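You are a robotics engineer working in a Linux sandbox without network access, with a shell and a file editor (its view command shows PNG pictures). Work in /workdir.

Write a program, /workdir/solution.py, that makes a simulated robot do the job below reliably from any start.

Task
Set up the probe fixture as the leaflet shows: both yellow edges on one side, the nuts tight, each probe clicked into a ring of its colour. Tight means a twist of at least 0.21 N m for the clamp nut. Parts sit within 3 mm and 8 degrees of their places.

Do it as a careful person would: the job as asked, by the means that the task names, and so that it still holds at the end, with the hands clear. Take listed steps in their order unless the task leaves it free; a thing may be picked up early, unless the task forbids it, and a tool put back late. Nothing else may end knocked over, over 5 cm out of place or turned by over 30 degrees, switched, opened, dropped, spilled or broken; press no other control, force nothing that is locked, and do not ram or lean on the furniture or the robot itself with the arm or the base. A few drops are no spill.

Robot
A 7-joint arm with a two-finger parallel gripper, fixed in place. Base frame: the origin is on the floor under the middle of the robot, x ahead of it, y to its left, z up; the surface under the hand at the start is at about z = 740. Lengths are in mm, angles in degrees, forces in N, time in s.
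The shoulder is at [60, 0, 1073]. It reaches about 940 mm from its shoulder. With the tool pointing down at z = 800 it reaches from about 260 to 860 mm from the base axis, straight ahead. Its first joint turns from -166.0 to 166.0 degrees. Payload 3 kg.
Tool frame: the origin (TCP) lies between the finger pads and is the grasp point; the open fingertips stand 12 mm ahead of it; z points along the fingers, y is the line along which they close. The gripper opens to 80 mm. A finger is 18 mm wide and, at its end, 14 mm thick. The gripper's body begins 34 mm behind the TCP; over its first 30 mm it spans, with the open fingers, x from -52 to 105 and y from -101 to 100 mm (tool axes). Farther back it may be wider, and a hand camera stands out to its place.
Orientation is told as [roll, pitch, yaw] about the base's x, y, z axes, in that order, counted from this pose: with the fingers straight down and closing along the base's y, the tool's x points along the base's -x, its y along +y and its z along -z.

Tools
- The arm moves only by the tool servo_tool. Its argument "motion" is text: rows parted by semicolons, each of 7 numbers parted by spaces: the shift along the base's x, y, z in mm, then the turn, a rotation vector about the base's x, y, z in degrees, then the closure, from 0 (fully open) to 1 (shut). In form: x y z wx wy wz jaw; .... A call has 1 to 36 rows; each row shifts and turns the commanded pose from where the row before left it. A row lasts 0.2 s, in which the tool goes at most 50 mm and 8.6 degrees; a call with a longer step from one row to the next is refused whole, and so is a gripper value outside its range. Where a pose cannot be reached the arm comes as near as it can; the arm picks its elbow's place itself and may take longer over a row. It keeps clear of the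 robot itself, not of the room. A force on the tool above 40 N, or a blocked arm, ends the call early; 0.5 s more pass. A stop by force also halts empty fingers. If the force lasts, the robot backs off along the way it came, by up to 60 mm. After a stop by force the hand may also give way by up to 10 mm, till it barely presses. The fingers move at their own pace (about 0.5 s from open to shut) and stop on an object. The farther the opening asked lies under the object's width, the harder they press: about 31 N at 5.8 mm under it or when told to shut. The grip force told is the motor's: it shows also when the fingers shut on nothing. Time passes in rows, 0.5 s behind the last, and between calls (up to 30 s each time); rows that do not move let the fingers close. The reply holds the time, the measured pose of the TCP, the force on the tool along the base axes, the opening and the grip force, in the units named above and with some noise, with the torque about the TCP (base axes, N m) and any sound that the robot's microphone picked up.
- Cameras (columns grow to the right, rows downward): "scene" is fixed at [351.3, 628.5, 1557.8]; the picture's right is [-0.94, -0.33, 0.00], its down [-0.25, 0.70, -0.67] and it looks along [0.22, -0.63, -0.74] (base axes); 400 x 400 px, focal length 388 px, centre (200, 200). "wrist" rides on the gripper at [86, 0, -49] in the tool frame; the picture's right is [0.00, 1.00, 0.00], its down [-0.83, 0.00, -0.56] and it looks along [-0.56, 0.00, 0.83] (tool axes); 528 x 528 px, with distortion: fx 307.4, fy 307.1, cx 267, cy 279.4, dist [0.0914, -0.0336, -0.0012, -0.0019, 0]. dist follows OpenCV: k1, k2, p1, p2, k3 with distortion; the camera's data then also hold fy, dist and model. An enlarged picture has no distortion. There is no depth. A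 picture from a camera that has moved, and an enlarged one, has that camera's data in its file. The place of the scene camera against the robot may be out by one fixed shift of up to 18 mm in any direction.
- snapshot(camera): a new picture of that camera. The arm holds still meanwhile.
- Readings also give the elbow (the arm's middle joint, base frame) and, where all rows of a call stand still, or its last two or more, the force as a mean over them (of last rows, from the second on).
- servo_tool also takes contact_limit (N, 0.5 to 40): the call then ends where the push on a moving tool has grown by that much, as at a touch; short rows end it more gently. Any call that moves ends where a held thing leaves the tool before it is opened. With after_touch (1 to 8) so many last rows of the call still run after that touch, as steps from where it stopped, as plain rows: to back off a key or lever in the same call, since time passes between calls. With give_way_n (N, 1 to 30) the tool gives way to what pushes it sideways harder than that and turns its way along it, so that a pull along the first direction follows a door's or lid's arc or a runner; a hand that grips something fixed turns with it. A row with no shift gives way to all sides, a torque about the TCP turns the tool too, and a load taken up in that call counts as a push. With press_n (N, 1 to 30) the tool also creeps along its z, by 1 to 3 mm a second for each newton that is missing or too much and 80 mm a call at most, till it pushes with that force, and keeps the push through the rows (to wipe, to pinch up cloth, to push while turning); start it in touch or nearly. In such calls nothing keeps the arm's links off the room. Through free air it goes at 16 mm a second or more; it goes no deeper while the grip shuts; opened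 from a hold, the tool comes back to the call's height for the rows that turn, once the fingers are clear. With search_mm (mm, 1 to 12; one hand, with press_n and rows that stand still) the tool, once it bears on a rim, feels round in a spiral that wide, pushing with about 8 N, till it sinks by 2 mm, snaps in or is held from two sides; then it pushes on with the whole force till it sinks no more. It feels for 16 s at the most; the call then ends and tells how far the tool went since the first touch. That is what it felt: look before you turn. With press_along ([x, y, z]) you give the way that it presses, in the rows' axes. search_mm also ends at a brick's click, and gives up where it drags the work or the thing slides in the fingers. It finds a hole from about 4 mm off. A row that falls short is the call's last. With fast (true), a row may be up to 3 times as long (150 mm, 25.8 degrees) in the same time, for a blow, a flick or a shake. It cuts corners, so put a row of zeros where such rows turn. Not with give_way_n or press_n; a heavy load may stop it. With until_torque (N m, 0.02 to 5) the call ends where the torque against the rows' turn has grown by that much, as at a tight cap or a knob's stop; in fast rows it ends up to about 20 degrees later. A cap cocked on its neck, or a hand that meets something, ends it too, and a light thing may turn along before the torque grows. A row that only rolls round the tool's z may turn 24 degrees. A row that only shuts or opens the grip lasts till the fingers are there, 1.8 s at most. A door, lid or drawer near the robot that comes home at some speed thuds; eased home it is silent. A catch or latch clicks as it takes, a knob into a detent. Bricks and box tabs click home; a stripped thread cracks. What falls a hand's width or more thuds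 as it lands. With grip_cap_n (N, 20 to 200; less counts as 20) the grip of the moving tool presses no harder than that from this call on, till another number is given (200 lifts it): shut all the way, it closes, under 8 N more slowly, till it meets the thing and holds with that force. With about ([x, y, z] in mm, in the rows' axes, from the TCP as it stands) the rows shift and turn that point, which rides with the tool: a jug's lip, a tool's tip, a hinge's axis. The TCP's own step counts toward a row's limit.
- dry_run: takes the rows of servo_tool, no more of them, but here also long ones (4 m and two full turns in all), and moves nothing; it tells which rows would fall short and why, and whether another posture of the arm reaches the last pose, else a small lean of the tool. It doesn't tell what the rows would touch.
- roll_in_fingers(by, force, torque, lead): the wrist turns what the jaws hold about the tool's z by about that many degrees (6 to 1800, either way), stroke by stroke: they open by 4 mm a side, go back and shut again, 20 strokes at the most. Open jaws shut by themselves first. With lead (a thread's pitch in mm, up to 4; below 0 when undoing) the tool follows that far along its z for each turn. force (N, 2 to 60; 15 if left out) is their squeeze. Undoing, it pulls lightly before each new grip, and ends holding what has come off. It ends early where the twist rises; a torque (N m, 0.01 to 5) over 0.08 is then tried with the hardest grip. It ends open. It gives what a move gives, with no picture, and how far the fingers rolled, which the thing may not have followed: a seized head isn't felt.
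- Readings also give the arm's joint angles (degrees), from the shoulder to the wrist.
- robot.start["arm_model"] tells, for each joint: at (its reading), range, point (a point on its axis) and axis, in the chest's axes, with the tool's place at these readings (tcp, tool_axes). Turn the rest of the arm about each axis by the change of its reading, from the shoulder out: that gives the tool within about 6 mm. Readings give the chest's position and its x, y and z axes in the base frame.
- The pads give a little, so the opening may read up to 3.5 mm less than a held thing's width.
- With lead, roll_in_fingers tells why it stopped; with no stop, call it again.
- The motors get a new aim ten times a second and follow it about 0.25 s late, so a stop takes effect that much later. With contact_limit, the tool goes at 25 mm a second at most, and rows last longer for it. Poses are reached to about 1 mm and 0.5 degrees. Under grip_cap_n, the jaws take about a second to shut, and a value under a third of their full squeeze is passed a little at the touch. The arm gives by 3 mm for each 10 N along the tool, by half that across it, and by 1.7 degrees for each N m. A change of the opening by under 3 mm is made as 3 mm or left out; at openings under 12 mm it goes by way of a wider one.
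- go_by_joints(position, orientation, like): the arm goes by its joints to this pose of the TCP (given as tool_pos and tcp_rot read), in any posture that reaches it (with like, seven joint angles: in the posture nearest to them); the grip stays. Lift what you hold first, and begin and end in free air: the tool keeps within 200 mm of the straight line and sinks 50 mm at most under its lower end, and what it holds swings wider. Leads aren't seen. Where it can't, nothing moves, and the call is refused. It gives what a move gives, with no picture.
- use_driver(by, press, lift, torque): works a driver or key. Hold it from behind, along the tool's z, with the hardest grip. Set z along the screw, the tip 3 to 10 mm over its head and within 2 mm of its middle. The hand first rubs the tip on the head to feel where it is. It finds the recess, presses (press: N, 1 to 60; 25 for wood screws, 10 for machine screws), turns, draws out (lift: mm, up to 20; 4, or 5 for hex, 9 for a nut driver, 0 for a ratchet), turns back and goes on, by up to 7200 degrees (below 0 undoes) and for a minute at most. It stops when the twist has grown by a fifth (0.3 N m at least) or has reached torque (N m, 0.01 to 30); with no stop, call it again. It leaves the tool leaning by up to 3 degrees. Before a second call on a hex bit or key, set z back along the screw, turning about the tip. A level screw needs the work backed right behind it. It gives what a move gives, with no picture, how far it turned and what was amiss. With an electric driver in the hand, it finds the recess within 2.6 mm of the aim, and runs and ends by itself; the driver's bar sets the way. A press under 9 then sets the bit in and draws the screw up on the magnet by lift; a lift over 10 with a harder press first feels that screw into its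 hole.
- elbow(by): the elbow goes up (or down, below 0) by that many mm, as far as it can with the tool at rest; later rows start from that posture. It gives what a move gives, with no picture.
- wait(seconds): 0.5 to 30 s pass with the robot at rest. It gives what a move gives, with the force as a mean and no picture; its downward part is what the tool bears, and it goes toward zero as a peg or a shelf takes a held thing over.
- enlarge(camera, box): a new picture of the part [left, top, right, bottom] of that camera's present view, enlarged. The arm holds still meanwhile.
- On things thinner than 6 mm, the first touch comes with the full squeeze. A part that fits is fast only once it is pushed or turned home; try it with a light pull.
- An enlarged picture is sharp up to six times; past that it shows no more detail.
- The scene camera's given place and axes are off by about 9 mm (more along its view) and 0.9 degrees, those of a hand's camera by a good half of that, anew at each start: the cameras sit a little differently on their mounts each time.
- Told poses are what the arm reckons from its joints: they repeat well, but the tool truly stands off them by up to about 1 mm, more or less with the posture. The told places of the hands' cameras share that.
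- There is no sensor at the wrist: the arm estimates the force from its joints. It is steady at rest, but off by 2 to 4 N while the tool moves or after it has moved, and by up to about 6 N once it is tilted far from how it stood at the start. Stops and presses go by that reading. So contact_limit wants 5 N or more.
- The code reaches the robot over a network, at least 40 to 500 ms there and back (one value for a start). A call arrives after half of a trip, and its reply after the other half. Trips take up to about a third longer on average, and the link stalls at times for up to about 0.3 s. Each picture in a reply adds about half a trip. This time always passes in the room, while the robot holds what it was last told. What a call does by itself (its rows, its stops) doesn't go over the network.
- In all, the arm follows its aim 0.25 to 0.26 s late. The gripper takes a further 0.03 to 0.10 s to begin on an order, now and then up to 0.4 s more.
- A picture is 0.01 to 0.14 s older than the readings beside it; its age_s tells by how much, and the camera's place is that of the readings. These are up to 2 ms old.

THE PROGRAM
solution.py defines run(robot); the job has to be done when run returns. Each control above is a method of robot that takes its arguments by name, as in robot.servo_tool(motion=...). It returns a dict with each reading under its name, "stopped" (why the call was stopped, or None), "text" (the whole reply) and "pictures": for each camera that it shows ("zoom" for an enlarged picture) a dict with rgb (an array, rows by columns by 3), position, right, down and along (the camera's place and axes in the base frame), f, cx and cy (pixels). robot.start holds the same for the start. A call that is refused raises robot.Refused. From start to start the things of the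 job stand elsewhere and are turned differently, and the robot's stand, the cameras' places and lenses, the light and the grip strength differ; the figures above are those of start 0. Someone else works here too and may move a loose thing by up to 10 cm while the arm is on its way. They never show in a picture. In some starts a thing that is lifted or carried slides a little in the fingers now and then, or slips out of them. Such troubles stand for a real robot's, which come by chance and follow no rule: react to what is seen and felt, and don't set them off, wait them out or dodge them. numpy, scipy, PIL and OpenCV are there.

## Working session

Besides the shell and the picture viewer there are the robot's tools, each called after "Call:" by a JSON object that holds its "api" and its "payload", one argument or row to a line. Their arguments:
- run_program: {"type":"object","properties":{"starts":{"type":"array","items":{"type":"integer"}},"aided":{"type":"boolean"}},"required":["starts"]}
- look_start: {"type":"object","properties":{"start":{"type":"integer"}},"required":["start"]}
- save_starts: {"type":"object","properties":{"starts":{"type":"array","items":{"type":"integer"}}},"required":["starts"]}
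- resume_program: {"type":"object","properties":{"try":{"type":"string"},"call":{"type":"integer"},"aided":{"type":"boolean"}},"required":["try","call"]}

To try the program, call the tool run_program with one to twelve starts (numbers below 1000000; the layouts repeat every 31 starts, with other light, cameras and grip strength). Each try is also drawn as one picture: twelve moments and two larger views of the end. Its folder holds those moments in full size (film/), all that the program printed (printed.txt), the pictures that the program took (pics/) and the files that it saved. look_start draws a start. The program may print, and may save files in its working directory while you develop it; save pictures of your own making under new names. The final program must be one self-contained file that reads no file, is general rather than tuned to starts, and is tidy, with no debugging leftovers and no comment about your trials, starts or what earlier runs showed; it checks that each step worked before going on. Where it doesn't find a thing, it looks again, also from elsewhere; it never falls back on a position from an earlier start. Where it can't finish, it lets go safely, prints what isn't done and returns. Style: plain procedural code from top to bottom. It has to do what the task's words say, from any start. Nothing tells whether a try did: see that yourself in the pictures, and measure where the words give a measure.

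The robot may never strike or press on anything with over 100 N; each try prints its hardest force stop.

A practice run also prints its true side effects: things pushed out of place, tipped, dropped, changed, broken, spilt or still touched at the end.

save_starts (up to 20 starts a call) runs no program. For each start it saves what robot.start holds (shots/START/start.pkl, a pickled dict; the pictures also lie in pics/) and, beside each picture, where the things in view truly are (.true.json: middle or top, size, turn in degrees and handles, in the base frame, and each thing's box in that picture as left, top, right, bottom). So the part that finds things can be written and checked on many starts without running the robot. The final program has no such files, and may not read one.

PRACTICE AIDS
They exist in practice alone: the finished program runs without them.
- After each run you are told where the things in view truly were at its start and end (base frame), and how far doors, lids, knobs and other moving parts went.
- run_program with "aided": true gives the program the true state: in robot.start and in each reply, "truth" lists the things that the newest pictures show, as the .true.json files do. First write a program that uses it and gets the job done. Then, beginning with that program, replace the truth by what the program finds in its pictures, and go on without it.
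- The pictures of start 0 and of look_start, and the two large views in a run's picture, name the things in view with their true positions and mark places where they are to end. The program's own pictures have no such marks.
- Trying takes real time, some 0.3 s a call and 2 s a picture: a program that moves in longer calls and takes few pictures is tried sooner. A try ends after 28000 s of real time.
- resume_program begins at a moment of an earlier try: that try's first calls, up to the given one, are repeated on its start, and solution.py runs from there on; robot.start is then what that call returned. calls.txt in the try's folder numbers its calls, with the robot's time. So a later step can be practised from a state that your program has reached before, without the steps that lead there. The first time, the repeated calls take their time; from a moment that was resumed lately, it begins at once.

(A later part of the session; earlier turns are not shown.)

```bash
cd /workdir; cat src/50_detect.py src/55_room.py
```

```text
# ---------------------------------------------------------------- spotting things in a picture
# Colours are told against the table's own: (warmth, greenness, log brightness) and their spreads.

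COLOURS = {
    "yellow": ((1.3, 0.3, -0.25), (0.5, 0.25, 0.6)),
    "steel": ((-0.1, 0.0, -0.3), (0.15, 0.1, 0.7)),
    "board": ((-0.84, -0.1, -0.75), (0.25, 0.07, 0.6)),
    "white": ((0.0, -0.005, 0.17), (0.14, 0.08, 0.4)),
    "tan": ((0.32, 0.06, -0.1), (0.14, 0.07, 0.5)),
    "brass": ((0.65, 0.11, -0.35), (0.33, 0.09, 0.7)),
    "hole": ((0.0, 0.0, -1.8), (1.2, 0.35, 1.2)),
    "metal": ((-0.2, -0.035, -0.52), (0.33, 0.09, 0.55)),
    "grey": ((-0.1, -0.02, -0.27), (0.22, 0.08, 0.5)),
    "black": ((-0.06, -0.03, -1.28), (0.25, 0.12, 0.55)),
    "brown": ((0.62, -0.12, -0.88), (0.28, 0.11, 0.6)),
    "blue": ((-1.08, -0.21, -0.6), (0.26, 0.08, 0.55)),
    "red": ((1.22, -0.58, -0.7), (0.45, 0.25, 0.6)),
}
PROBE_COLOURS = ("grey", "black", "brown", "blue", "red")


def tones(rgb):
    rgb = (rgb + 4) / (S.table_colour + 4)
    red, green, blue = np.moveaxis(rgb, -1, 0)
    light = rgb.mean(-1)
    return np.stack([(red - blue) / light, (green - (red + blue) / 2) / light, np.log(light)], -1).astype(np.float32)


def likeness(tone, colour):
    middle, width = np.float32(COLOURS[colour])
    return 1 / (1 + np.sum(((tone - middle) / width) ** 2, -1) ** 2)


def plain_colour(image):
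    """The colour of the table: of the brighter half of a picture, but for the blue boards."""
    pixels = image.reshape(-1, 3)[::7].astype(float)
    grey = pixels[pixels[:, 2] <= max(1.7, np.percentile(pixels[:, 2] / (pixels[:, 0] + 1), 5)) * (pixels[:, 0] + 1)]
    return np.median(grey[grey.sum(1) >= np.median(grey.sum(1))], axis=0)


def on_level(eye, points, height):
    """Where the rays from an eye through points meet a level plane."""
    return eye + (points - eye) * (height - eye[2]) / (points[..., 2:] - eye[2])


def chart(view, middle, half, grain):
    """A picture laid out on the level plane through middle, with maps of its edges by direction."""
    ticks = np.arange(-half, half + grain / 4, grain / 2)
    grid = middle + np.stack(np.broadcast_arrays(ticks[:, None], ticks[None], 0.0), -1)
    pixels = project(view, grid)
    image = cv2.GaussianBlur(sample(view.image, pixels), (0, 0), 0.6)
    inside = in_picture(view, pixels[::2, ::2])
    cues = {k: cv2.dilate(edges[::2, ::2] * inside, np.ones((3, 3), np.uint8))
            for k, edges in enumerate(edge_maps(image))}
    tone = tones(image[::2, ::2])
    for colour in COLOURS:
        cues[colour] = (likeness(tone, colour) * inside).astype(np.float32)
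    return SimpleNamespace(cues=cues, corner=grid[0, 0], grain=grain, middle=middle, eye=camera(view)[:3, 3])


def surface(solids, eye, points):
    """What the rays from an eye through points meet first: the places and their colours."""
    depth = np.array([entry(solid, eye, points) for solid in solids])
    hit = np.isfinite(depth.min(0))
    colours = np.array([solid.colour for solid in solids])[depth.argmin(0)]
    return eye + (points - eye)[hit] * depth.min(0)[hit, None], colours[hit]


def thinned(items, count):
    return items[np.linspace(0, len(items) - 1, min(count, len(items))).astype(int)]


def signature(kind, up, level, band):
    """The edges and colours that a thing shows from above, within a band about a level."""
    solids = MODELS[kind]
    eye = solids[0].middle + up * 1e5
    points, ways = visible_edges(solids, eye, 1.0)
    near = thinned(np.flatnonzero(np.abs(points @ up - level) <= band), 60)
    sides = axis_frame(np.zeros(3), up)[:3, :2]
    flat = points @ sides
    probes = np.random.default_rng(0).uniform(flat.min(0), flat.max(0), (4000, 2)) @ sides.T
    places, colours = surface(solids, eye, probes)
    inner = np.min(np.linalg.norm((places @ sides)[:, None] - flat, axis=2), 1) > 1.0
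    inner &= np.abs(places @ up - level) <= band
    patches = {c: places[inner & (colours == c)][:14] for c in COLOURS if np.any(inner & (colours == c))}
    return points[near], ways[near], patches


def sweep(sheet, sign, poses, centre):
    """For each place on a chart, how well a signature matches in the best of the given poses."""
    points, ways, patches = sign
    size = len(sheet.cues[0])
    pad = int(1.6 * np.linalg.norm(points - centre, axis=1).max() / sheet.grain) + 2
    cues = {key: np.pad(sheet.cues[key], pad) for key in [*range(12), *patches]}
    best, which = np.zeros((size, size), np.float32), np.zeros((size, size), int)

    def total(keys, cells):
        summed = np.zeros((size, size), np.float32)
        for key, (i, j) in zip(keys, np.clip(np.round(cells).astype(int) + pad, 0, 2 * pad)):
            summed += cues[key][i:i + size, j:j + size]
        return summed / len(cells)

    for index, pose in enumerate(poses):
        placed = shifted(pose, on_level(sheet.eye, sheet.middle, carry(pose, centre)[2]) - carry(pose, centre))

        def cells(p):
            return (on_level(sheet.eye, carry(placed, p), sheet.middle[2]) - sheet.middle)[:, :2] / sheet.grain

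        along = cells(points + ways) - cells(points)
        score = total(edge_bin(along), cells(points))
        for colour, places in patches.items():
            score *= (0.1 + 0.9 * total([colour] * len(places), cells(places))) ** (1 / len(patches))
        which[score > best] = index
        best = np.maximum(best, score)
    return best, which


def spot(sheet, kind, up, level, band, poses, count, least):
    """The most likely poses of a thing on a chart: the given poses, moved to where they match."""
    key = (kind, tuple(np.round(up, 2)))
    if key not in S.signatures:
        S.signatures[key] = signature(kind, up, level, band)
    centre = S.signatures[key][0].mean(0)
    best, which = sweep(sheet, S.signatures[key], poses, centre)
    peaks = np.argwhere((best >= cv2.dilate(best, np.ones((7, 7), np.uint8))) & (best > least))
    found = []
    for i, j in sorted(peaks, key=lambda cell: -best[tuple(cell)])[:count]:
        pose = poses[which[i, j]]
        here = carry(pose, centre)
        there = on_level(sheet.eye, sheet.corner + sheet.grain * np.array([i, j, 0]), here[2])
        found.append((float(best[i, j]), shifted(pose, there - here)))
    return found


def body_colour(tone):
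    """The colour of a probe's body, told by its darker part, where there is no sheen."""
    dull = np.median(tone[tone[:, 2] <= np.median(tone[:, 2])], axis=0)
    return min(PROBE_COLOURS, key=lambda colour: np.linalg.norm((dull - COLOURS[colour][0]) * [2, 4, 1]))


def colour_match(kind, pose, views, others=()):
    """How well a thing's faces show their colours, and the colour of a probe's body."""
    solids = MODELS[kind]
    spots = np.random.default_rng(0).uniform(-0.6, 0.6, (40, 3))
    spots = np.vstack([solid.middle + spots * solid.half for solid in solids])
    tone, colours = np.zeros((0, 3)), np.zeros(0, str)
    for view in views:
        places, names = surface(solids, carry(inverse(pose), camera(view)[:3, 3]), spots)
        pixels = project(view, carry(pose, places))
        seen = in_picture(view, pixels) & unobstructed(view, carry(pose, places), list(others))
        tone = np.vstack([tone, tones(sample(view.image, pixels[None])[0])[seen]])
        colours = np.append(colours, names[seen])
    shares = [likeness(tone[colours == c], c).mean() for c in COLOURS if np.sum(colours == c) > 4]
    body = None
    if np.sum(colours == "body") > 4:
        body = body_colour(tone[colours == "body"])
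        shares.append(likeness(tone[colours == "body"], body).mean())
    return (float(np.exp(np.mean(np.log(np.add(shares, 0.02))))) if shares else 0.0), body


def turned_about(pose, step, span=360):
    return [frame(axes=turn(Z * yaw)) @ pose for yaw in np.arange(0, span, step)]


def likely_headings():
    """Headings to look along for the fixture, first those where the scene camera sees the blue boards."""
    picture = S.robot.start["pictures"]["scene"]
    S.table_colour = plain_colour(picture["rgb"])
    rows_at, columns_at = np.nonzero(likeness(tones(picture["rgb"].astype(float)), "board") > 0.5)
    rays = (np.outer(columns_at - picture["cx"], picture["right"])
            + np.outer(rows_at - picture["cy"], picture["down"]) + picture["f"] * picture["along"])
    places = on_level(picture["position"], picture["position"] + rays, S.table)
    area = np.linalg.norm(places - picture["position"], axis=1) ** 3
    area *= np.abs(np.linalg.norm((places - S.shoulder)[:, :2], axis=1) - 680) < 260
    first = float(np.clip(bearing(area @ (places - S.shoulder)), -90, 90))
    return [h for h in first + np.array([0, 35, -35, 70, -70, 105, -105]) if abs(h) < 125]


# ---------------------------------------------------------------- keeping clear of things

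def add_thing(kind, pose, colour=None, loose=True, merit=1.0):
    S.things.append(SimpleNamespace(kind=kind, pose=pose, colour=colour, loose=loose, merit=merit))
    return S.things[-1]


def forget(thing):
    S.things = [other for other in S.things if other is not thing]


def middle_of(thing):
    return carry(thing.pose, MIDDLES[thing.kind])


def models_but(*things):
    return [(MODELS[t.kind], t.pose) for t in S.things if all(t is not thing for thing in things)]


def bodies(solids):
    return [solid for solid in solids if solid.half.min() > 0.3]


@lru_cache(None)
def skin(kind):
    """Points on the edges of a thing's blocks and all over the sides of its rods."""
    points = []
    for solid in bodies(MODELS[kind]):
        if solid.round:
            radius, _, half = solid.half
            ring = spread(np.pi, min(3.0 / radius, 1.0))
            points.append([solid.middle + (radius * np.cos(a), radius * np.sin(a), z)
                           for a in ring for z in np.linspace(-half, half, int(half / 2) + 2)])
        else:
            points += [solid_edges(solid, None, max(3.0, solid.half.max() / 20))[0], corners([solid])]
    return np.vstack(points)


def corners(solids):
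    return np.vstack([solid.middle + solid.half * list(product(SIDES, repeat=3)) for solid in solids])


def floor_under(points):
    """The height of the table, or of a board, the base or the mounted plate where one lies under a point."""
    height = np.full(len(points), S.table)
    for thing in S.things:
        if thing.kind in ("base", "nest board", "probe board", "plate") and not thing.loose:
            slab = MODELS[thing.kind][0]
            over = (np.abs(carry(inverse(thing.pose), points)[:, :2]) < slab.half[:2] + 1.5).all(1)
            over &= points[:, 2] > thing.pose[2, 3] - 20
            height[over] = np.maximum(height[over], thing.pose[2, 3] + slab.middle[2] + slab.half[2])
    return height


def surroundings(*left_out):
    """What the hand must keep clear of: points on all things, and the broad faces apart."""
    things = [t for t in S.things if t.merit > 0.55 and all(t is not thing for thing in left_out)]
    slabs = [(solid, inverse(t.pose)) for t in things if t.kind in ("leaflet", "unit", "plate")
             for solid in bodies(MODELS[t.kind])]
    return np.vstack([np.zeros((1, 3))] + [carry(t.pose, skin(t.kind)) for t in things]), slabs


def gap(solids, pose, scene, enough):
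    """The least distance between some solids and the surroundings, counted up to enough."""
    points, slabs = scene
    ends = corners(solids)
    local = carry(inverse(pose), points)
    local = local[((local > ends.min(0) - enough) & (local < ends.max(0) + enough)).all(1)]
    gaps = [distance_to(solid, local).min() for solid in solids if len(local)]
    gaps += [distance_to(slab, carry(back @ pose, ends)).min() for slab, back in slabs]
    return min(gaps + [enough])


def headroom(points):
    return np.min(points[:, 2] - floor_under(points))


def wrist_gap(pose, twist, scene):
    """How far the arm's wrist, with the bulge at its side, stays from things when it stands near a twist."""
    balls = np.vstack([carry(pose @ flat_frame(0, 0, -HAND_LENGTH, twist + off),
                             [(WRIST_OFFSET, 0, 0), (WRIST_OFFSET, WRIST_BULGE, 0)]) for off in (-25, 0, 25)])
    points, slabs = scene
    gaps = [distance_to(slab, carry(back, balls)).min() for slab, back in slabs]
    return min(*gaps, cdist(points, balls).min(), balls[:, 2].min() - S.table) - WRIST_RADIUS


def lowest(pose):
    """The height of the lowest point of the hand and of what it holds."""
    points = corners(HAND_BODY + finger_solids(FULL_OPENING))
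    if S.held:
        points = np.vstack([points, carry(S.grip, skin(S.held.kind))])
    return carry(pose, points)[:, 2].min()


def room(pose, scene, enough):
    """How far the wrist, the hand and what it holds are from the surroundings."""
    free = min(gap(HAND_BODY + finger_solids(S.reading["gripper_width"]), pose, scene, enough),
               wrist_gap(pose, posture(pose)[1], scene))
    return min(free, gap(bodies(MODELS[S.held.kind]), pose @ S.grip, scene, enough)) if S.held else free


def raised(pose, height):
    return shifted(pose, Z * max(height - pose[2, 3], 0))


def is_at(goal, shift=3.0, swing=2.5):
    return (np.linalg.norm(hand()[:3, 3] - goal[:3, 3]) < shift
            and np.linalg.norm(turn_between(hand(), goal)) < swing)


def crossing(goal):
    """The poses that lead straight up, across at the lowest safe height, and straight down to a pose."""
    scene, start = surroundings(S.held), hand()
    for height in S.table + np.arange(80, 420, 20):
        above, beyond = raised(start, height), raised(goal, height)
        across = [pose for pose in way([above, beyond]) if np.abs(pose - start)[:2].max() > 0.01]
        if all(lowest(pose) > S.table + 85 and room(pose, scene, 20) >= 20 for pose in across):
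            return above, beyond, goal
    raise Trouble("there is no free way for the hand")


def travel(goal):
    poses = crossing(goal)
    contorted = abs(S.reading["joint angles"][2]) > 85 and not S.held
    if contorted or "short" in S.robot.dry_run(motion=rows(thinned(np.array(way(poses)), 37)))["text"]:
        swing_round(goal)
        poses = crossing(goal)
    if not move(*poses)["stopped"] and not is_at(goal):
        move(goal, step=15)
    if not is_at(goal):
        raise Trouble("the arm did not get to its pose")


def swing_round(goal):
    """Changes the arm's posture, high above the table, for a plain one that reaches a pose."""
    def aloft(pose):
        inward = unit((S.shoulder - pose[:3, 3]) * [1, 1, 0]) * (distance_out(pose[:3, 3]) - 480)
        return frame(raised(shifted(pose, inward), S.table + 300)[:3, 3], attitude(yaw_and_lean(pose, 0)[0]))

    move(raised(hand(), S.table + 220), aloft(hand()))
    told = nudged(aloft(goal), -S.reading_offset)
    keep(S.robot.go_by_joints(
        position=told[:3, 3].tolist(), like=[outward(goal[:3, 3]), 5, 0, 115, 0, 60, -float(posture(goal)[1])],
        orientation=Rotation.from_matrix(told[:3, :3] @ DOWN).as_euler("xyz", degrees=True).tolist()))


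def standoff(pose, opening):
    """The shift by which the hand best leaves a pose: straight up, or back along the fingers."""
    scene, solids = surroundings(), HAND_BODY + finger_solids(opening)
    return max(Z * 40, pose[:3, 2] * -45, key=lambda by: min(
        gap(solids, shifted(pose, share * by + Z * up), scene, 1.5)
        for share, up in ((0.2, 0), (0.4, 0), (0.7, 0), (1, 0), (1, 20), (1, 40))))
```

```bash
cd /workdir; cat src/60_look.py
```

```text
# ---------------------------------------------------------------- finding the things

# kind, which of its directions is up, level and depth of the edges seen from above, step and span of yaw, grain
RESTS = [("plate", Z, 10, 1, 3, 360, 3.0), ("unit", Z, 57, 2, 6, 180, 2.0), ("jaw", Z, 20, 1, 8, 360, 2.0),
         ("nut", Z, 17, 1, 360, 360, 1.3), ("nut", X, 0, 14, 15, 360, 1.3),
         ("nut", unit((0.8, 0, 0.6)), 10, 14, 20, 360, 1.3), ("probe", X, 0, 6, 10, 360, 1.3),
         ("tube", Z, 70, 1, 360, 360, 1.3), ("tube", X, 0, 9, 8, 180, 2.0)]
RARE_RESTS = [("jaw", X, 17, 8, 8, 180, 2.0), ("jaw", -X, 10, 1, 8, 180, 2.0), ("jaw", Y, 37, 1, 10, 360, 1.3),
              ("unit", -Z, 0, 1, 6, 180, 2.0), ("unit", X, 43, 1, 6, 360, 2.0), ("unit", Y, 27, 1, 6, 360, 2.0),
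              ("unit", -Y, 27, 1, 6, 360, 2.0), ("nut", -Z, -3, 4, 360, 360, 1.3), ("probe", -Z, -10, 10, 360, 360, 1.3)]
NEEDED = {("jaw", None): 2, ("unit", None): 1, ("tube", None): 2, ("plate", None): 1, ("nut", None): 2,
          **Counter(("probe", colour) for colour, _, _ in RINGS)}
SURE, URGENT = 0.6, 2.0
TILES = [(315, 40), (-315, 40), (120, -130), (-120, -130), (430, -140), (-430, -140), (0, 90),
         (480, 190), (-480, 190), (200, 170), (-200, 170), (0, -260)]


def resting(kind, up, height):
    """The pose of a thing that lies at a height with one of its directions up."""
    return frame(Z * (height - np.min(skin(kind) @ up)), axis_frame(np.zeros(3), up)[:3, :3].T)


def look(place, radius, distance, slant, heading=None, unlike=(), subject=None):
    """Takes a picture of a place, as nearly from the wanted direction as the arm can."""
    scene, blockers, choices = surroundings(S.held), models_but(subject, S.held), []
    wide = radius > 0.4 * distance
    for aside, steep, off_fingers in product(range(-90, 210, 30), range(8, 57, 8), (22,) if wide else (12, 24)):
        pose = viewpoint(place, distance, outward(place) + aside, steep, off_fingers)
        eye = carry(pose, MOUNT[:3, 3])
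        cost = abs(steep - slant) / 12 + np.linalg.norm(turn_between(hand(), pose)) / 150
        if heading is not None:
            cost += angle(turn(Z * heading) @ X, (place - eye) * [1, 1, 0]) / 25
        cost += sum(max(42 - angle(eye - place, view.told[:3, 3] - place), 0) / 5 for view in unlike)
        choices.append((cost + posture(pose)[0], pose, eye))
    best = (np.inf, None)
    for cost, pose, eye in sorted(choices, key=lambda choice: choice[0]):
        if cost >= best[0]:
            break
        if lowest(pose) > S.table + 85 and room(pose, scene, 25) >= 25:
            if subject:
                cost += 4 * obscured(subject.kind, subject.pose, eye, blockers)
            best = min(best, (cost, pose), key=lambda choice: choice[0])
    if best[1] is None:
        raise Trouble("the camera cannot get a view of the place")
    travel(best[1])
    return take(around(place, radius) * [1, 1, 0] + Z * place[2] if wide else around(place, radius))


def guess_mounts(view):
    """The likeliest seats of the camera on the hand, from where it sees the open fingers' pads."""
    found, guesses = [], []
    for depth in np.arange(-18, 27, 1.5):
        S.mount_error = frame(Z * depth)
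        _, score = fit("pads", hand_in(view), [view], [0] * 6, [1.5, 1.2, 1, 0.7], roam=12,
                       mount_slack=[6, 6, 3, 0, 0, 0.5])
        found.append((score, S.mount_error))
    for _, mount_error in sorted(found, key=lambda item: -item[0]):
        if all(np.linalg.norm((mount_error - guess)[:3, 3]) > 1.5 for guess in guesses):
            guesses.append(mount_error)
    return guesses[:3]


def find_base():
    for heading in likely_headings():
        place = S.shoulder * [1, 1, 0] + turn(Z * heading) @ X * 590 + Z * (S.table + DECK)
        travel(viewpoint(place, 480, heading, 22, 20))
        view = take()
        S.mount_error, S.table_colour = guess_mounts(view)[0], plain_colour(view.image)
        poses = turned_about(frame(Z * S.table), 4)
        for _, pose in spot(chart(view, place, 360, 3.0), "base", Z, DECK, 1, poses, 3, 0.15):
            pose, score = fit("base", pose, [view], [8, 8, 1.5, 0, 0, 3], [5, 3, 2, 2])
            if score > 0.5 and colour_match("base", pose, [view])[0] > 0.25:
                return add_thing("base", pose, loose=False), view
    raise Trouble("the base is not to be seen")


def allow_for_told_mount(views):
    """Takes out of the told camera poses how far they stand ahead of the camera's usual place on the hand."""
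    ways = np.vstack([np.column_stack([np.eye(3), view.told[:3, 2]]) for view in views])
    offsets = np.concatenate([(hand_in(view) - view.told_hand)[:3, 3] for view in views])
    ahead = np.linalg.lstsq(ways, offsets, rcond=None)[0][3]
    S.told_ahead += ahead
    for view in views:
        view.told = view.told @ frame(-Z * ahead)


def fit_base_and_camera(pose, mount_error, overview, views):
    """Fits the base's pose and the camera's seat on the hand together, from a guess of each."""
    S.mount_error, slack, turning = mount_error, [8, 8, 2, 0, 0, 2], [0, 0, 0, 0.5, 0.5, 0.5]
    for roam, reaches in ((12, [3, 2]), (4, [2, 1.5]), (0, [2, 1.2, 1]), (0, [2, 1.2, 1])):
        pose, score = fit("base", pose, views, slack, reaches, roam=roam, mount_slack=turning)
        _, pads = fit("pads", hand_in(overview), [overview], [0] * 6, [1.2, 0.8, 0.7],
                      roam=roam / 4, mount_slack=[4, 4, 4, 0, 0, 0])
    return score * min(pads / 0.8, 1), pose, S.mount_error


def calibrate(base, overview):
    """Learns how the camera sits on the hand, from the base seen from all sides and from the finger pads."""
    place, heading = carry(base.pose, (0, 0, 35)), outward(base.pose[:3, 3])
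    outline = carry(base.pose, [*product((-120, 120), (-70, 70), (0, DECK)), (-100, 0, 120), (100, 0, 120)])
    views = []
    for aside, slant, distance in ((0, 12, 310), (-80, 32, 300), (0, 50, 270), (80, 32, 300)):
        travel(viewpoint(place, distance, heading + aside, slant, np.clip(slant, 16, 30) - 2))
        views.append(take(outline))
    allow_for_told_mount([overview] + views)
    fits = [fit_base_and_camera(base.pose, guess, overview, views) for guess in guess_mounts(overview)]
    score, base.pose, S.mount_error = max(fits, key=lambda item: item[0])
    if score < 0.65:
        raise Trouble("the camera could not be calibrated")
    S.table = base.pose[2, 3]
    return views


def find_leaflet(views):
    found = [judged("leaflet", S.base.pose @ frame((x, 213, 5), turn(X * 60)), views,
                    [10, 10, 2, 2, 2, 3], [10, 7, 5, 3, 2]) for x in range(-130, 131, 13)]
    add_thing("leaflet", max(found, key=lambda item: item[0])[1], loose=False)


def find_board(view, place):
    poses = turned_about(frame(Z * S.table, turn(Z * -30) @ S.base.pose[:3, :3]), 3, 61)
    found = [(*fit(kind, pose, [view], [6, 6, 0, 0, 0, 2], [4, 3, 2, 1.5], roam=8), kind)
             for _, pose in spot(chart(view, place, 230, 4.0), "board", Z, BOARD_TOP, 1, poses, 2, 0.15)
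             for kind in ("nest board", "probe board")]
    pose, score, kind = max(found, key=lambda item: item[1], default=(None, 0, None))
    if score > 0.4 and all(thing.kind != kind for thing in S.things):
        add_thing(kind, pose, loose=False)


def judged(kind, pose, views, slack, reaches, others=(), roam=0.0):
    """Fits a thing, and gives its merit by edges and colours, its pose and its colour."""
    pose, score = fit(kind, pose, views, slack, reaches, others, roam)
    match, colour = colour_match(kind, pose, views, others)
    return score * np.sqrt(match), pose, colour


def all_mounted(kind):
    needed = sum(count for (each, _), count in NEEDED.items() if each == kind)
    return sum(thing.kind == kind and not thing.loose for thing in S.things) >= needed


def survey(place, radius=225, wanted=None):
    """Takes stock anew of the loose things on a level round a place, and searches harder for a wanted kind."""
    level, place = place[2], place + Z * 10
    view = look(place, radius, 1.4 * radius + 120, 16)
    eye, S.table_colour = camera(view)[:3, 3], plain_colour(view.image)
    S.lights.append((place, S.table_colour))
    if sum("board" in thing.kind for thing in S.things) < 2:
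        find_board(view, place)

    def in_view(point):
        return (np.abs(point - place)[:2].max() < radius and in_picture(view, project(view, point), 25)
                and unobstructed(view, point[None], [])[0])

    found = []
    for thing in [t for t in S.things if t.loose and in_view(middle_of(t))]:
        merit = judged(thing.kind, thing.pose, [view], [2, 2, 3, 4, 4, 4], [3, 2, 1.2], models_but(thing))[0]
        there = merit > 0.27 or obscured(thing.kind, thing.pose, eye, models_but(thing)) > 0.25
        if not there or thing.merit < SURE:
            forget(thing)
        if there and thing.merit < SURE:
            found.append((thing.merit, thing.pose, thing.colour, thing.kind))
    fixed = [(MODELS[thing.kind], thing.pose) for thing in S.things if not thing.loose]
    sheets = {grain: chart(view, place, radius + 25, grain) for *_, grain in RESTS}
    rests = [rest for rest in RESTS if not all_mounted(rest[0])] + [rest for rest in RARE_RESTS if rest[0] == wanted]
    for kind, up, top, band, step, span, grain in rests:
        poses = turned_about(resting(kind, up, level + 4), step, span)
        guesses = [grounded(kind, pose, eye) for _, pose in spot(sheets[grain], kind, up, top, band, poses, 40, 0.22)]
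        guesses = [pose for pose in guesses if in_view(carry(pose, MIDDLES[kind]))
                   and not explained(kind, pose, 1.0, eye)][:20 if kind in ROUND else 6]
        if kind == "jaw":
            guesses += [turned_round(kind, pose) for pose in guesses]
        if kind == "probe":
            guesses += [board.pose @ frame((x, y, 28 - PIN_LENGTH)) for board in S.things for x, y in SOCKETS
                        if board.kind == "probe board" and in_view(carry(board.pose, (x, y, 38)))]
        found += [(*judged(kind, pose, [view], [3, 3, 3, 6, 6, 6], [2.5, 2, 1.5, 1.2], fixed), kind) for pose in guesses]
        admit([find for find in found if find[0] > 0.72], eye)
    admit([find for find in found if find[0] > (0.33 if find[3] == wanted else 0.42)], eye)


def grounded(kind, pose, eye):
    """A pose slid along the line of sight till the thing rests on what is under it."""
    middle = carry(pose, MIDDLES[kind])
    drop = carry(pose, skin(kind))[:, 2].min() - floor_under(middle[None])[0]
    return shifted(pose, on_level(eye, middle, middle[2] - drop) - middle)


def turned_round(kind, pose):
    middle = frame(carry(pose, MIDDLES[kind]))
    return middle @ flat_frame(0, 0, 0, 180) @ inverse(middle) @ pose


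def obscured(kind, pose, eye, others):
    """The share of a thing's upper half that other things hide from an eye."""
    points = carry(pose, thinned(skin(kind), 60))
    return covered(others, eye, points[points[:, 2] >= np.median(points[:, 2])]).mean()


def admit(finds, eye):
    """Adds finds to the known things, and drops doubtful ones of a kind that is complete."""
    for merit, pose, colour, kind in sorted(finds, key=lambda find: -find[0]):
        dud = any(k == kind and np.linalg.norm(place - carry(pose, MIDDLES[kind])) < 12 for k, place in S.duds)
        if not (dud and merit < 0.75) and not explained(kind, pose, merit, eye):
            add_thing(kind, pose, colour, merit=merit)
    sure = Counter((thing.kind, thing.colour) for thing in S.things if thing.merit > SURE)
    S.things = [t for t in S.things if t.merit > SURE or sure[t.kind, t.colour] < NEEDED.get((t.kind, t.colour), 0)]


def explained(kind, pose, merit, eye):
    """Whether what was taken for a thing is rather a part of one that is known."""
    middle = carry(pose, MIDDLES[kind])
    beneath = on_level(eye, middle, max(middle[2] - 12, floor_under(middle[None])[0] + 2))
    points = carry(pose, thinned(skin(kind), 100))
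    for thing in S.things:
        back = inverse(thing.pose)
        if thing.kind == kind and np.linalg.norm(middle_of(thing) - middle) < 11:
            return True
        if thing.kind in MIDDLES and np.linalg.norm(middle_of(thing) - middle) < 150:
            solids = bodies(MODELS[thing.kind])
            if any(np.mean(distance_to(solid, carry(back, points)) < -2) > 0.1 for solid in solids):
                return True
        for label in [solid for solid in MODELS[thing.kind] if solid.colour == "label"]:
            under = carry(back, on_level(eye, middle, carry(thing.pose, label.middle)[2]))
            if kind in ("tube", "jaw") and merit < 0.72 and distance_to(label, under) < 6:
                return True
    return (obscured(kind, pose, eye, models_but()) > 0.45
            or merit < 0.7 and covered(models_but(), eye, beneath[None])[0])


def stock(kind, colour, least=0.0, but=()):
    things = [t for t in S.things if t.loose and (t.kind, t.colour) == (kind, colour) and t.merit > least
              and all(t is not other for other in but)]
    return sorted(things, key=lambda thing: -thing.merit)


def take_stock():
    for x, y in TILES[:7]:
        survey(carry(S.base.pose, (x, y, 0)))
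        if all(len(stock(*key, SURE)) >= count for key, count in NEEDED.items()):
            break


def other_lies(thing):
    """Poses that a thing might have in place of the one it was first taken to have."""
    middle = middle_of(thing)
    if thing.kind == "nut":
        turns = [turn(Z * yaw) @ turn(Y * tilt) for tilt in (0, 28, 55, 90, 125, 180)
                 for yaw in range(0, 360 if tilt % 180 else 1, 30)]
    else:
        turns = [turn(20 * axis) @ thing.pose[:3, :3] for axis in (X, -X, Y, -Y, Z / 2, -Z / 2, 9 * Z)]
    return [frame(middle - axes @ MIDDLES[thing.kind], axes) for axes in turns]


def label_side(pose, views):
    """The unit's pose, turned half round if its label proves to be on the other side."""
    votes = 0.0
    for view, side in product(views, SIDES):
        places = carry(pose, [(x, side * 27, z) for x in range(-30, 31, 5) for z in (40, 44, 48)])
        facing = side * pose[:3, 1] @ unit(camera(view)[:3, 3] - places[0])
        tone = tones(sample(view.image, project(view, places)[None])[0])
        votes += max(facing - 0.1, 0) * side * (np.mean(tone[:, 0] > 0.4) - 0.25)
    return pose @ flat_frame(0, 0, 0, 180 * (votes > 0))


def examine(thing):
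    """Measures a loose thing and its neighbours closely from two sides; tells if it is there."""
    place = middle_of(thing)
    size = np.linalg.norm(skin(thing.kind) - MIDDLES[thing.kind], axis=1).max()
    radius, heading = size + 35, None
    S.table_colour = min(S.lights, key=lambda light: np.linalg.norm(light[0] - place))[1]
    if thing.kind == "unit":
        across = thing.pose[:3, 1]
        heading = bearing(across * np.sign(across @ (place - S.shoulder)))
    views = [look(place, radius, 130 + 1.7 * radius, 32, heading, subject=thing)]
    views.append(look(place, radius, 130 + 1.7 * radius, 16, unlike=views, subject=thing))
    for each in [thing] + [t for t in S.things if t.loose and t is not thing]:
        if each is thing or all(in_picture(view, project(view, middle_of(each)), 70) for view in views):
            others, slack = models_but(each), [4, 4, 4, 8, 8, 8]
            best = judged(each.kind, each.pose, views, slack, [2.5, 2, 1.5, 1, 0.7], others, roam=8)
            if best[0] < 0.75 and each is thing:
                tries = [judged(each.kind, pose, views, slack, [2.5, 2, 1.5], others, roam=8)
                         for pose in other_lies(each)]
                tries = [judged(each.kind, pose, views, slack, [2, 1.5, 1, 0.7], others)
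                         for _, pose, _ in sorted(tries, key=lambda item: -item[0])[:4]]
                best = max(tries + [best], key=lambda item: item[0])
            if best[0] > 0.5 and headroom(carry(best[1], [MIDDLES[each.kind]])) > 2:
                each.merit, each.pose, each.colour = best
            elif each is thing or each.merit < SURE:
                S.duds.append((each.kind, middle_of(each)))
                forget(each)
                if each is thing:
                    return False
    for board in [t for t in S.things if "board" in t.kind and np.linalg.norm(t.pose[:3, 3] - place) < 190]:
        pose, score = fit(board.kind, board.pose, views, [2, 2, 0, 0, 0, 0.4], [3, 2, 1.2], models_but(board))
        board.pose = pose if score > 0.5 else board.pose
    if thing.kind == "unit":
        thing.pose = label_side(thing.pose, views)
    return True


def search_plan(near):
    """Where to survey for a thing, nearest places first, and how widely."""
    tiles = sorted(carry(S.base.pose, [(x, y, 0) for x, y in TILES]), key=lambda tile: np.linalg.norm(tile - near))
    tops = [carry(t.pose, (0, 0, PLATE_TOP - PLATE_FOOT)) for t in S.things if t.kind == "plate" and not t.loose]
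    return ([(near * [1, 1, 0] + Z * S.table, 160)] + [(top, 130) for top in tops]
            + [(tile, radius) for radius in (225, 160) for tile in tiles])


def locate(kind, colour, near=None, but=()):
    """Finds a loose thing of a kind: where it was last seen, round that place, or anywhere."""
    kit = carry(S.base.pose, (*TILES[kind not in ("nut", "probe")], 0))
    places = search_plan(kit if near is None else near)
    for _ in range(80):
        known = stock(kind, colour, but=[*but, *S.shunned])
        if known:
            thing, place = known[0], middle_of(known[0])
            trusted = thing.merit > SURE
            if examine(thing) and thing.colour == colour:
                return thing
            if trusted:
                survey(*search_plan(place)[0], kind)
        elif places:
            survey(*places.pop(0), kind)
        else:
            break
    S.duds, S.shunned = [], []
    raise Trouble(f"no {colour + ' ' if colour else ''}{kind} is to be seen")
```

```bash
cd /workdir; cat src/65_plan.py
```

```text
# ---------------------------------------------------------------- choosing grasps

Grip = namedtuple("Grip", "axis width patch aims cost")
Plan = namedtuple("Plan", "cost hand source width spare goal")
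PAD_MIDDLE, PLAY, TIGHT, CLEARANCE = 3.25, 2.0, -0.8, 1.6


def grip(axis, width, spans, aims, cost=0.0):
    """A way to hold a thing: the line of closing, the width, where the pads may bear, where to aim them."""
    patch = np.array(list(product(*(np.linspace(a, b, int((b - a) / 1.5) + 1) for a, b in spans))))
    return Grip(axis, width, patch, list(product(*aims)), cost)


GRIPS = {
    "jaw": [grip(Y, 73.6, [(-9, 23), (0, 0), (1, 19)], [(3, 10, 16), [0], (11, 15)], 0.3),
            grip(X, 20, [(0, 0), (-28, 28), (1, 19)], [[0], (0, -8, 8, -15, 15), (11, 15)]),
            grip(Z, 20, [(-9, 9), (-36, 36), (10, 10)], [[0], (0, -15, 15, -28, 28), [10]])],
    "unit": [grip(Y, 55.5, [(-42, 42), (0, 0), (35, 57)], [(0, -12, 12), [0], (45, 49)]),
             grip(Y, 55.5, [(-42, 42), (0, 0), (1, 34)], [(0, -30, 30), [0], (10, 22)], 1.0),
             grip(Z, 58, [(-42, 42), (-26, 26), (29, 29)], [(0, -30, 30), (-16, 16), [29]], 1.0)],
    "tube": [grip(Y, 18, [(0, 0), (0, 0), (0, 70)], [[0], [0], (6, 12, 20, 35, 50, 58, 64)]),
             grip(Z, 70, [(-6, 6), (-6, 6), (35, 35)], [[0], [0], [35]], 2.0)],
    "plate": [grip(Y, 56, [(-99, 99), (0, 0), (1, 9)], [range(-90, 91, 15), [0], [7]])]
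    + [grip(turn(X * s * roll) @ Y, 57, [(-99, 99), (0, 0), (z, z)], [range(-90, 91, 15), [0], [5]], roll / 6)
       for s in SIDES for roll, z in ((10, 5), (16, 2))],
    "nut": [grip(Y, 28, [(0, 0), (0, 0), (6, 17)], [[0], [0], (12, 14)]),
            grip(Z, 17, [(-6, 6), (-6, 6), (8.5, 8.5)], [(0, -4, 4), [0], [8.5]], 2.0)],
    "probe": [grip(Y, 12, [(0, 0), (0, 0), (19, 44)], [[0], [0], (14, 17, 21, 26, 32, 36, 39, 42, 46, 49)]),
              grip(Y, 4, [(0, 0), (0, 0), (2, 19)], [[0], [0], (-3, 0, 3, 7)], 1.5),
              grip(Z, 45, [(-2, 2), (-2, 2), (22.5, 22.5)], [[0], (0, -5, 5), [22.5]], 2.0)],
}
# The directions that are up as a thing lies on the table, by how many more times it has to be put down.
TURNINGS = {"jaw": [[Z], [X, -X, Y]], "unit": [[Z], [X, -X], [Y, -Y, -Z]], "tube": [[Z], [X]], "plate": [[Z]],
            "nut": [[Z], [X], [-Z]], "probe": [[X]]}
STEEPEST = {"jaw": 62, "unit": 62, "tube": 49, "plate": 49, "nut": 49, "probe": 49}
TOLERABLE_LEVER = {"jaw": 40, "unit": 12, "tube": 90, "plate": 30, "nut": 40, "probe": 40}


def alike(kind, pose, step=15):
    """A pose, or for a round thing its turns about its own axis that the fingers can meet."""
    if kind not in ROUND:
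        return [pose]
    upright = abs(pose[2, 2]) > 0.9
    pose = axis_frame(pose[:3, 3], pose[:3, 2])
    return [pose @ flat_frame(0, 0, 0, yaw) for yaw in range(0, 360, step if upright else 180)]


def lean_cost(kind, along):
    """What it costs that the fingers point this way rather than straight down."""
    lean = np.degrees(np.arccos(np.clip(-along[..., 2], -1, 1)))
    return np.where(lean < STEEPEST[kind], 0.7 * (lean / 45) ** 2 + lean / 150, np.inf)


def grasps(kind, pose):
    """All grasps of a thing that keep the fingertips off its support, each with a cost, cheapest first."""
    found = []
    for source, way_to_hold, tilt in product(alike(kind, pose), GRIPS[kind], np.arange(0, 360, 7.5)):
        for y in [way_to_hold.axis] + [-way_to_hold.axis] * (kind not in ROUND or way_to_hold.axis is Z):
            z = turn(y * tilt) @ axis_frame(np.zeros(3), y)[:3, 0]
            axes = source[:3, :3] @ np.column_stack([np.cross(y, z), y, z])
            if abs(axes[2, 1]) > 0.45 or axes[2, 2] > -np.cos(np.radians(STEEPEST[kind])):
                continue
            tips = corners(finger_solids(way_to_hold.width, PLAY)[::3]) @ axes.T
            patch = carry(source, way_to_hold.patch)
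            upward = (Z - axes[:, 1] * axes[2, 1]) / (1 - axes[2, 1] ** 2)
            for aim in way_to_hold.aims:
                place = carry(source, aim) - PAD_MIDDLE * axes[:, 2]
                place += upward * max(CLEARANCE - headroom(place + tips), 0)
                on_pad = (patch - place) @ axes
                touched = patch[(np.abs(on_pad[:, 0]) <= 9) & (np.abs(on_pad[:, 2] - PAD_MIDDLE) <= 8.75)]
                extent = np.linalg.norm(np.ptp(touched, axis=0)) if len(touched) else 0
                if extent > 2.9:
                    lever = np.linalg.norm(touched.mean(0) - carry(source, MIDDLES[kind]))
                    cost = way_to_hold.cost + 6 / extent + lever / TOLERABLE_LEVER[kind]
                    at = frame(place, axes)
                    found.append((cost + lean_cost(kind, axes[:, 2]), at, source, way_to_hold.width))
    return sorted(found, key=lambda grasp: grasp[0])


def hand_cost(pose, width, scene, least=0.6):
    """How hard a pose is on the arm and how close it comes to things, and the room beside the fingers."""
    strain, twist = posture(pose)
    if np.isinf(strain):
        return np.inf, 0
    solids = finger_solids(width, PLAY)
    fingers = gap(solids, pose, scene, 9)
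    if fingers < least or headroom(carry(pose, corners(solids))) < 0.3:
        return np.inf, 0
    body = min(gap(HAND_BODY, pose, scene, 14), headroom(carry(pose, corners(HAND_BODY[:-1]))),
               wrist_gap(pose, twist, scene) + 5)
    if body < 3:
        return np.inf, 0
    failures = sum(np.linalg.norm(pose[:3, 3] - failed[:3, 3]) < 12 and abs(pose[:3, 1] @ failed[:3, 1]) > 0.9
                   and angle(pose[:3, 2], failed[:3, 2]) < 15 for failed in S.failed_poses)
    return strain + 2 * failures + max(4 - fingers, 0) ** 2 / 8 + max(14 - body, 0) ** 2 / 100, fingers


def good_to_mount(kind, on_thing):
    """Whether a grasp will do for mounting: a nut is held on its axis, the plate squarely by its middle."""
    if kind == "nut":
        return on_thing[2, 2] < -0.9995 and np.hypot(*on_thing[:2, 3]) < 0.7
    return kind != "plate" or abs(on_thing[0, 3]) < 50 and abs(on_thing[2, 1]) < 0.1


def best_move(thing, pose, goals, to_mount=False):
    """The cheapest grasp by which a thing gets from a pose to one of some goals, each with its cost."""
    scene, own = surroundings(thing), (skin(thing.kind), [])
    extras, ends = np.array([extra for extra, _ in goals]), np.reshape([end for _, end in goals], (-1, 4, 4))
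    best = Plan(np.inf, *[None] * 5)
    for cost, at, source, width in grasps(thing.kind, pose):
        if cost >= best.cost:
            break
        on_thing = inverse(source) @ at
        totals = cost + extras + lean_cost(thing.kind, ends[:, :3, :3] @ on_thing[:3, 2])
        if totals.min(initial=np.inf) >= best.cost or to_mount and not good_to_mount(thing.kind, on_thing):
            continue
        here, spare = hand_cost(at, width, scene, TIGHT)
        if np.isinf(here) or gap(HAND_BODY + finger_solids(width + 2 * PLAY), on_thing, own, 2) < 1.5:
            continue
        totals += here
        for k in np.argsort(totals):
            if totals[k] >= best.cost:
                break
            total = totals[k] + hand_cost(ends[k] @ on_thing, width, scene)[0]
            if total < best.cost:
                best = Plan(total, at, source, width, spare, ends[k])
    return best


def free_spot(thing):
    """A bare place on the table, near the robot, where a thing can be put down and taken anew."""
    points = surroundings(thing)[0]
    size = np.linalg.norm((skin(thing.kind) - MIDDLES[thing.kind])[:, :2], axis=1).max()
    spots = carry(S.base.pose, list(product(range(-160, 161, 40), (-135, -165, -195), [0])))
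    free = [min(np.linalg.norm((points - spot)[:, :2], axis=1).min(), max(size + 30, 80))
            - abs(distance_out(spot) - 450) / 8 - np.linalg.norm(spot - S.base.pose[:3, 3]) / 20 for spot in spots]
    return spots[np.argmax(free)]


def on_table(kind, pose, spot):
    """A pose shifted so that the thing touches the table at a spot."""
    return shifted(pose, spot - carry(pose, MIDDLES[kind]) * [1, 1, 0] - Z * carry(pose, skin(kind))[:, 2].min())


def laid_down(kind, spot, up, yaw, tip=0):
    """The pose of a thing that lies on the table at a spot, maybe still tipped a little."""
    return on_table(kind, frame(axes=turn(Z * yaw) @ turn(Y * tip)) @ resting(kind, up, 0), spot)


def ways_down(kind, spot, up, yaw):
    """The poses, each with a cost, from which a thing that is let go comes to lie in a given way."""
    poses = [(0, pose) for pose in either_way(kind, laid_down(kind, spot, up, yaw))]
    if kind == "nut":
        poses += [(0.5, laid_down(kind, spot, up, spin, tip) @ flat_frame(0, 0, 0, roll)) for tip in (15, -15)
                  for spin, roll in (product(range(0, 360, 15), [0]) if up[2] else [(yaw, 0), (yaw, 180)])]
    return [(cost + drop / 4, shifted(pose, Z * drop)) for cost, pose in poses for drop in (0, 2, 6, 12)]


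def by_way_of_table(thing, goals):
    """The cheapest way to put a thing down so that it is a step nearer to being taken for its goals."""
    kind, spot, to_mount = thing.kind, free_spot(thing), True
    for ups in TURNINGS[kind]:
        stops = []
        for up in ups:
            for yaw in range(0, 1 if kind in ROUND and up[2] else 360, 30):
                onward = best_move(thing, laid_down(kind, spot, up, yaw), goals, to_mount).cost
                if np.isfinite(onward):
                    stops += [(onward + cost, pose) for cost, pose in ways_down(kind, spot, up, yaw)]
        goals, to_mount = stops, False
        plan = best_move(thing, thing.pose, goals)
        if np.isfinite(plan.cost):
            break
    return plan


def ways_aside(thing):
    """The poses, each with a cost, from which a thing can be left on a free place, however it then lies."""
    spot = free_spot(thing)
    return [(rank + cost, pose) for rank, ups in enumerate(TURNINGS[thing.kind]) for up in ups
            for yaw in range(0, 360, 45) for cost, pose in ways_down(thing.kind, spot, up, yaw)]


def way_to_unload():
    """The best pose in which to leave the held thing on the table, if need be tilted as it is."""
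    kind, scene, spot = S.held.kind, surroundings(S.held), free_spot(S.held)
    stops = ways_aside(S.held) + [(5, on_table(kind, pose, spot)) for pose in turned_about(hand() @ S.grip, 30)]
    costs = [cost + lean_cost(kind, at[:3, 2]) for cost, pose in stops for at in [pose @ inverse(S.grip)]]
    costs = [cost + hand_cost(pose @ inverse(S.grip), S.held_width, scene)[0] if np.isfinite(cost) else cost
             for cost, (_, pose) in zip(costs, stops)]
    return stops[np.argmin(costs)][1] if np.isfinite(min(costs)) else on_table(kind, hand() @ S.grip, spot)


def blockers(thing):
    """The loose neighbours of a thing, first those that alone keep the hand from it, and the nearest."""
    def away(other):
        return np.linalg.norm(middle_of(other) - middle_of(thing))

    def blocked_without(other):
        scene = surroundings(thing, other)
        return all(np.isinf(hand_cost(at, width, scene)[0]) for _, at, _, width in choices)

    choices = grasps(thing.kind, thing.pose)
    near = [other for other in S.things if other.loose and other is not thing and away(other) < 110]
    return sorted(near, key=lambda other: (blocked_without(other), away(other)))


def either_way(kind, pose):
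    """All poses in which a thing looks and serves the same."""
    poses = alike(kind, pose)
    if kind in ("tube", "jaw"):
        over = frame(Z * 2 * MIDDLES[kind][2], turn(X * 180))
        poses += [each @ over for each in poses]
    return poses
```

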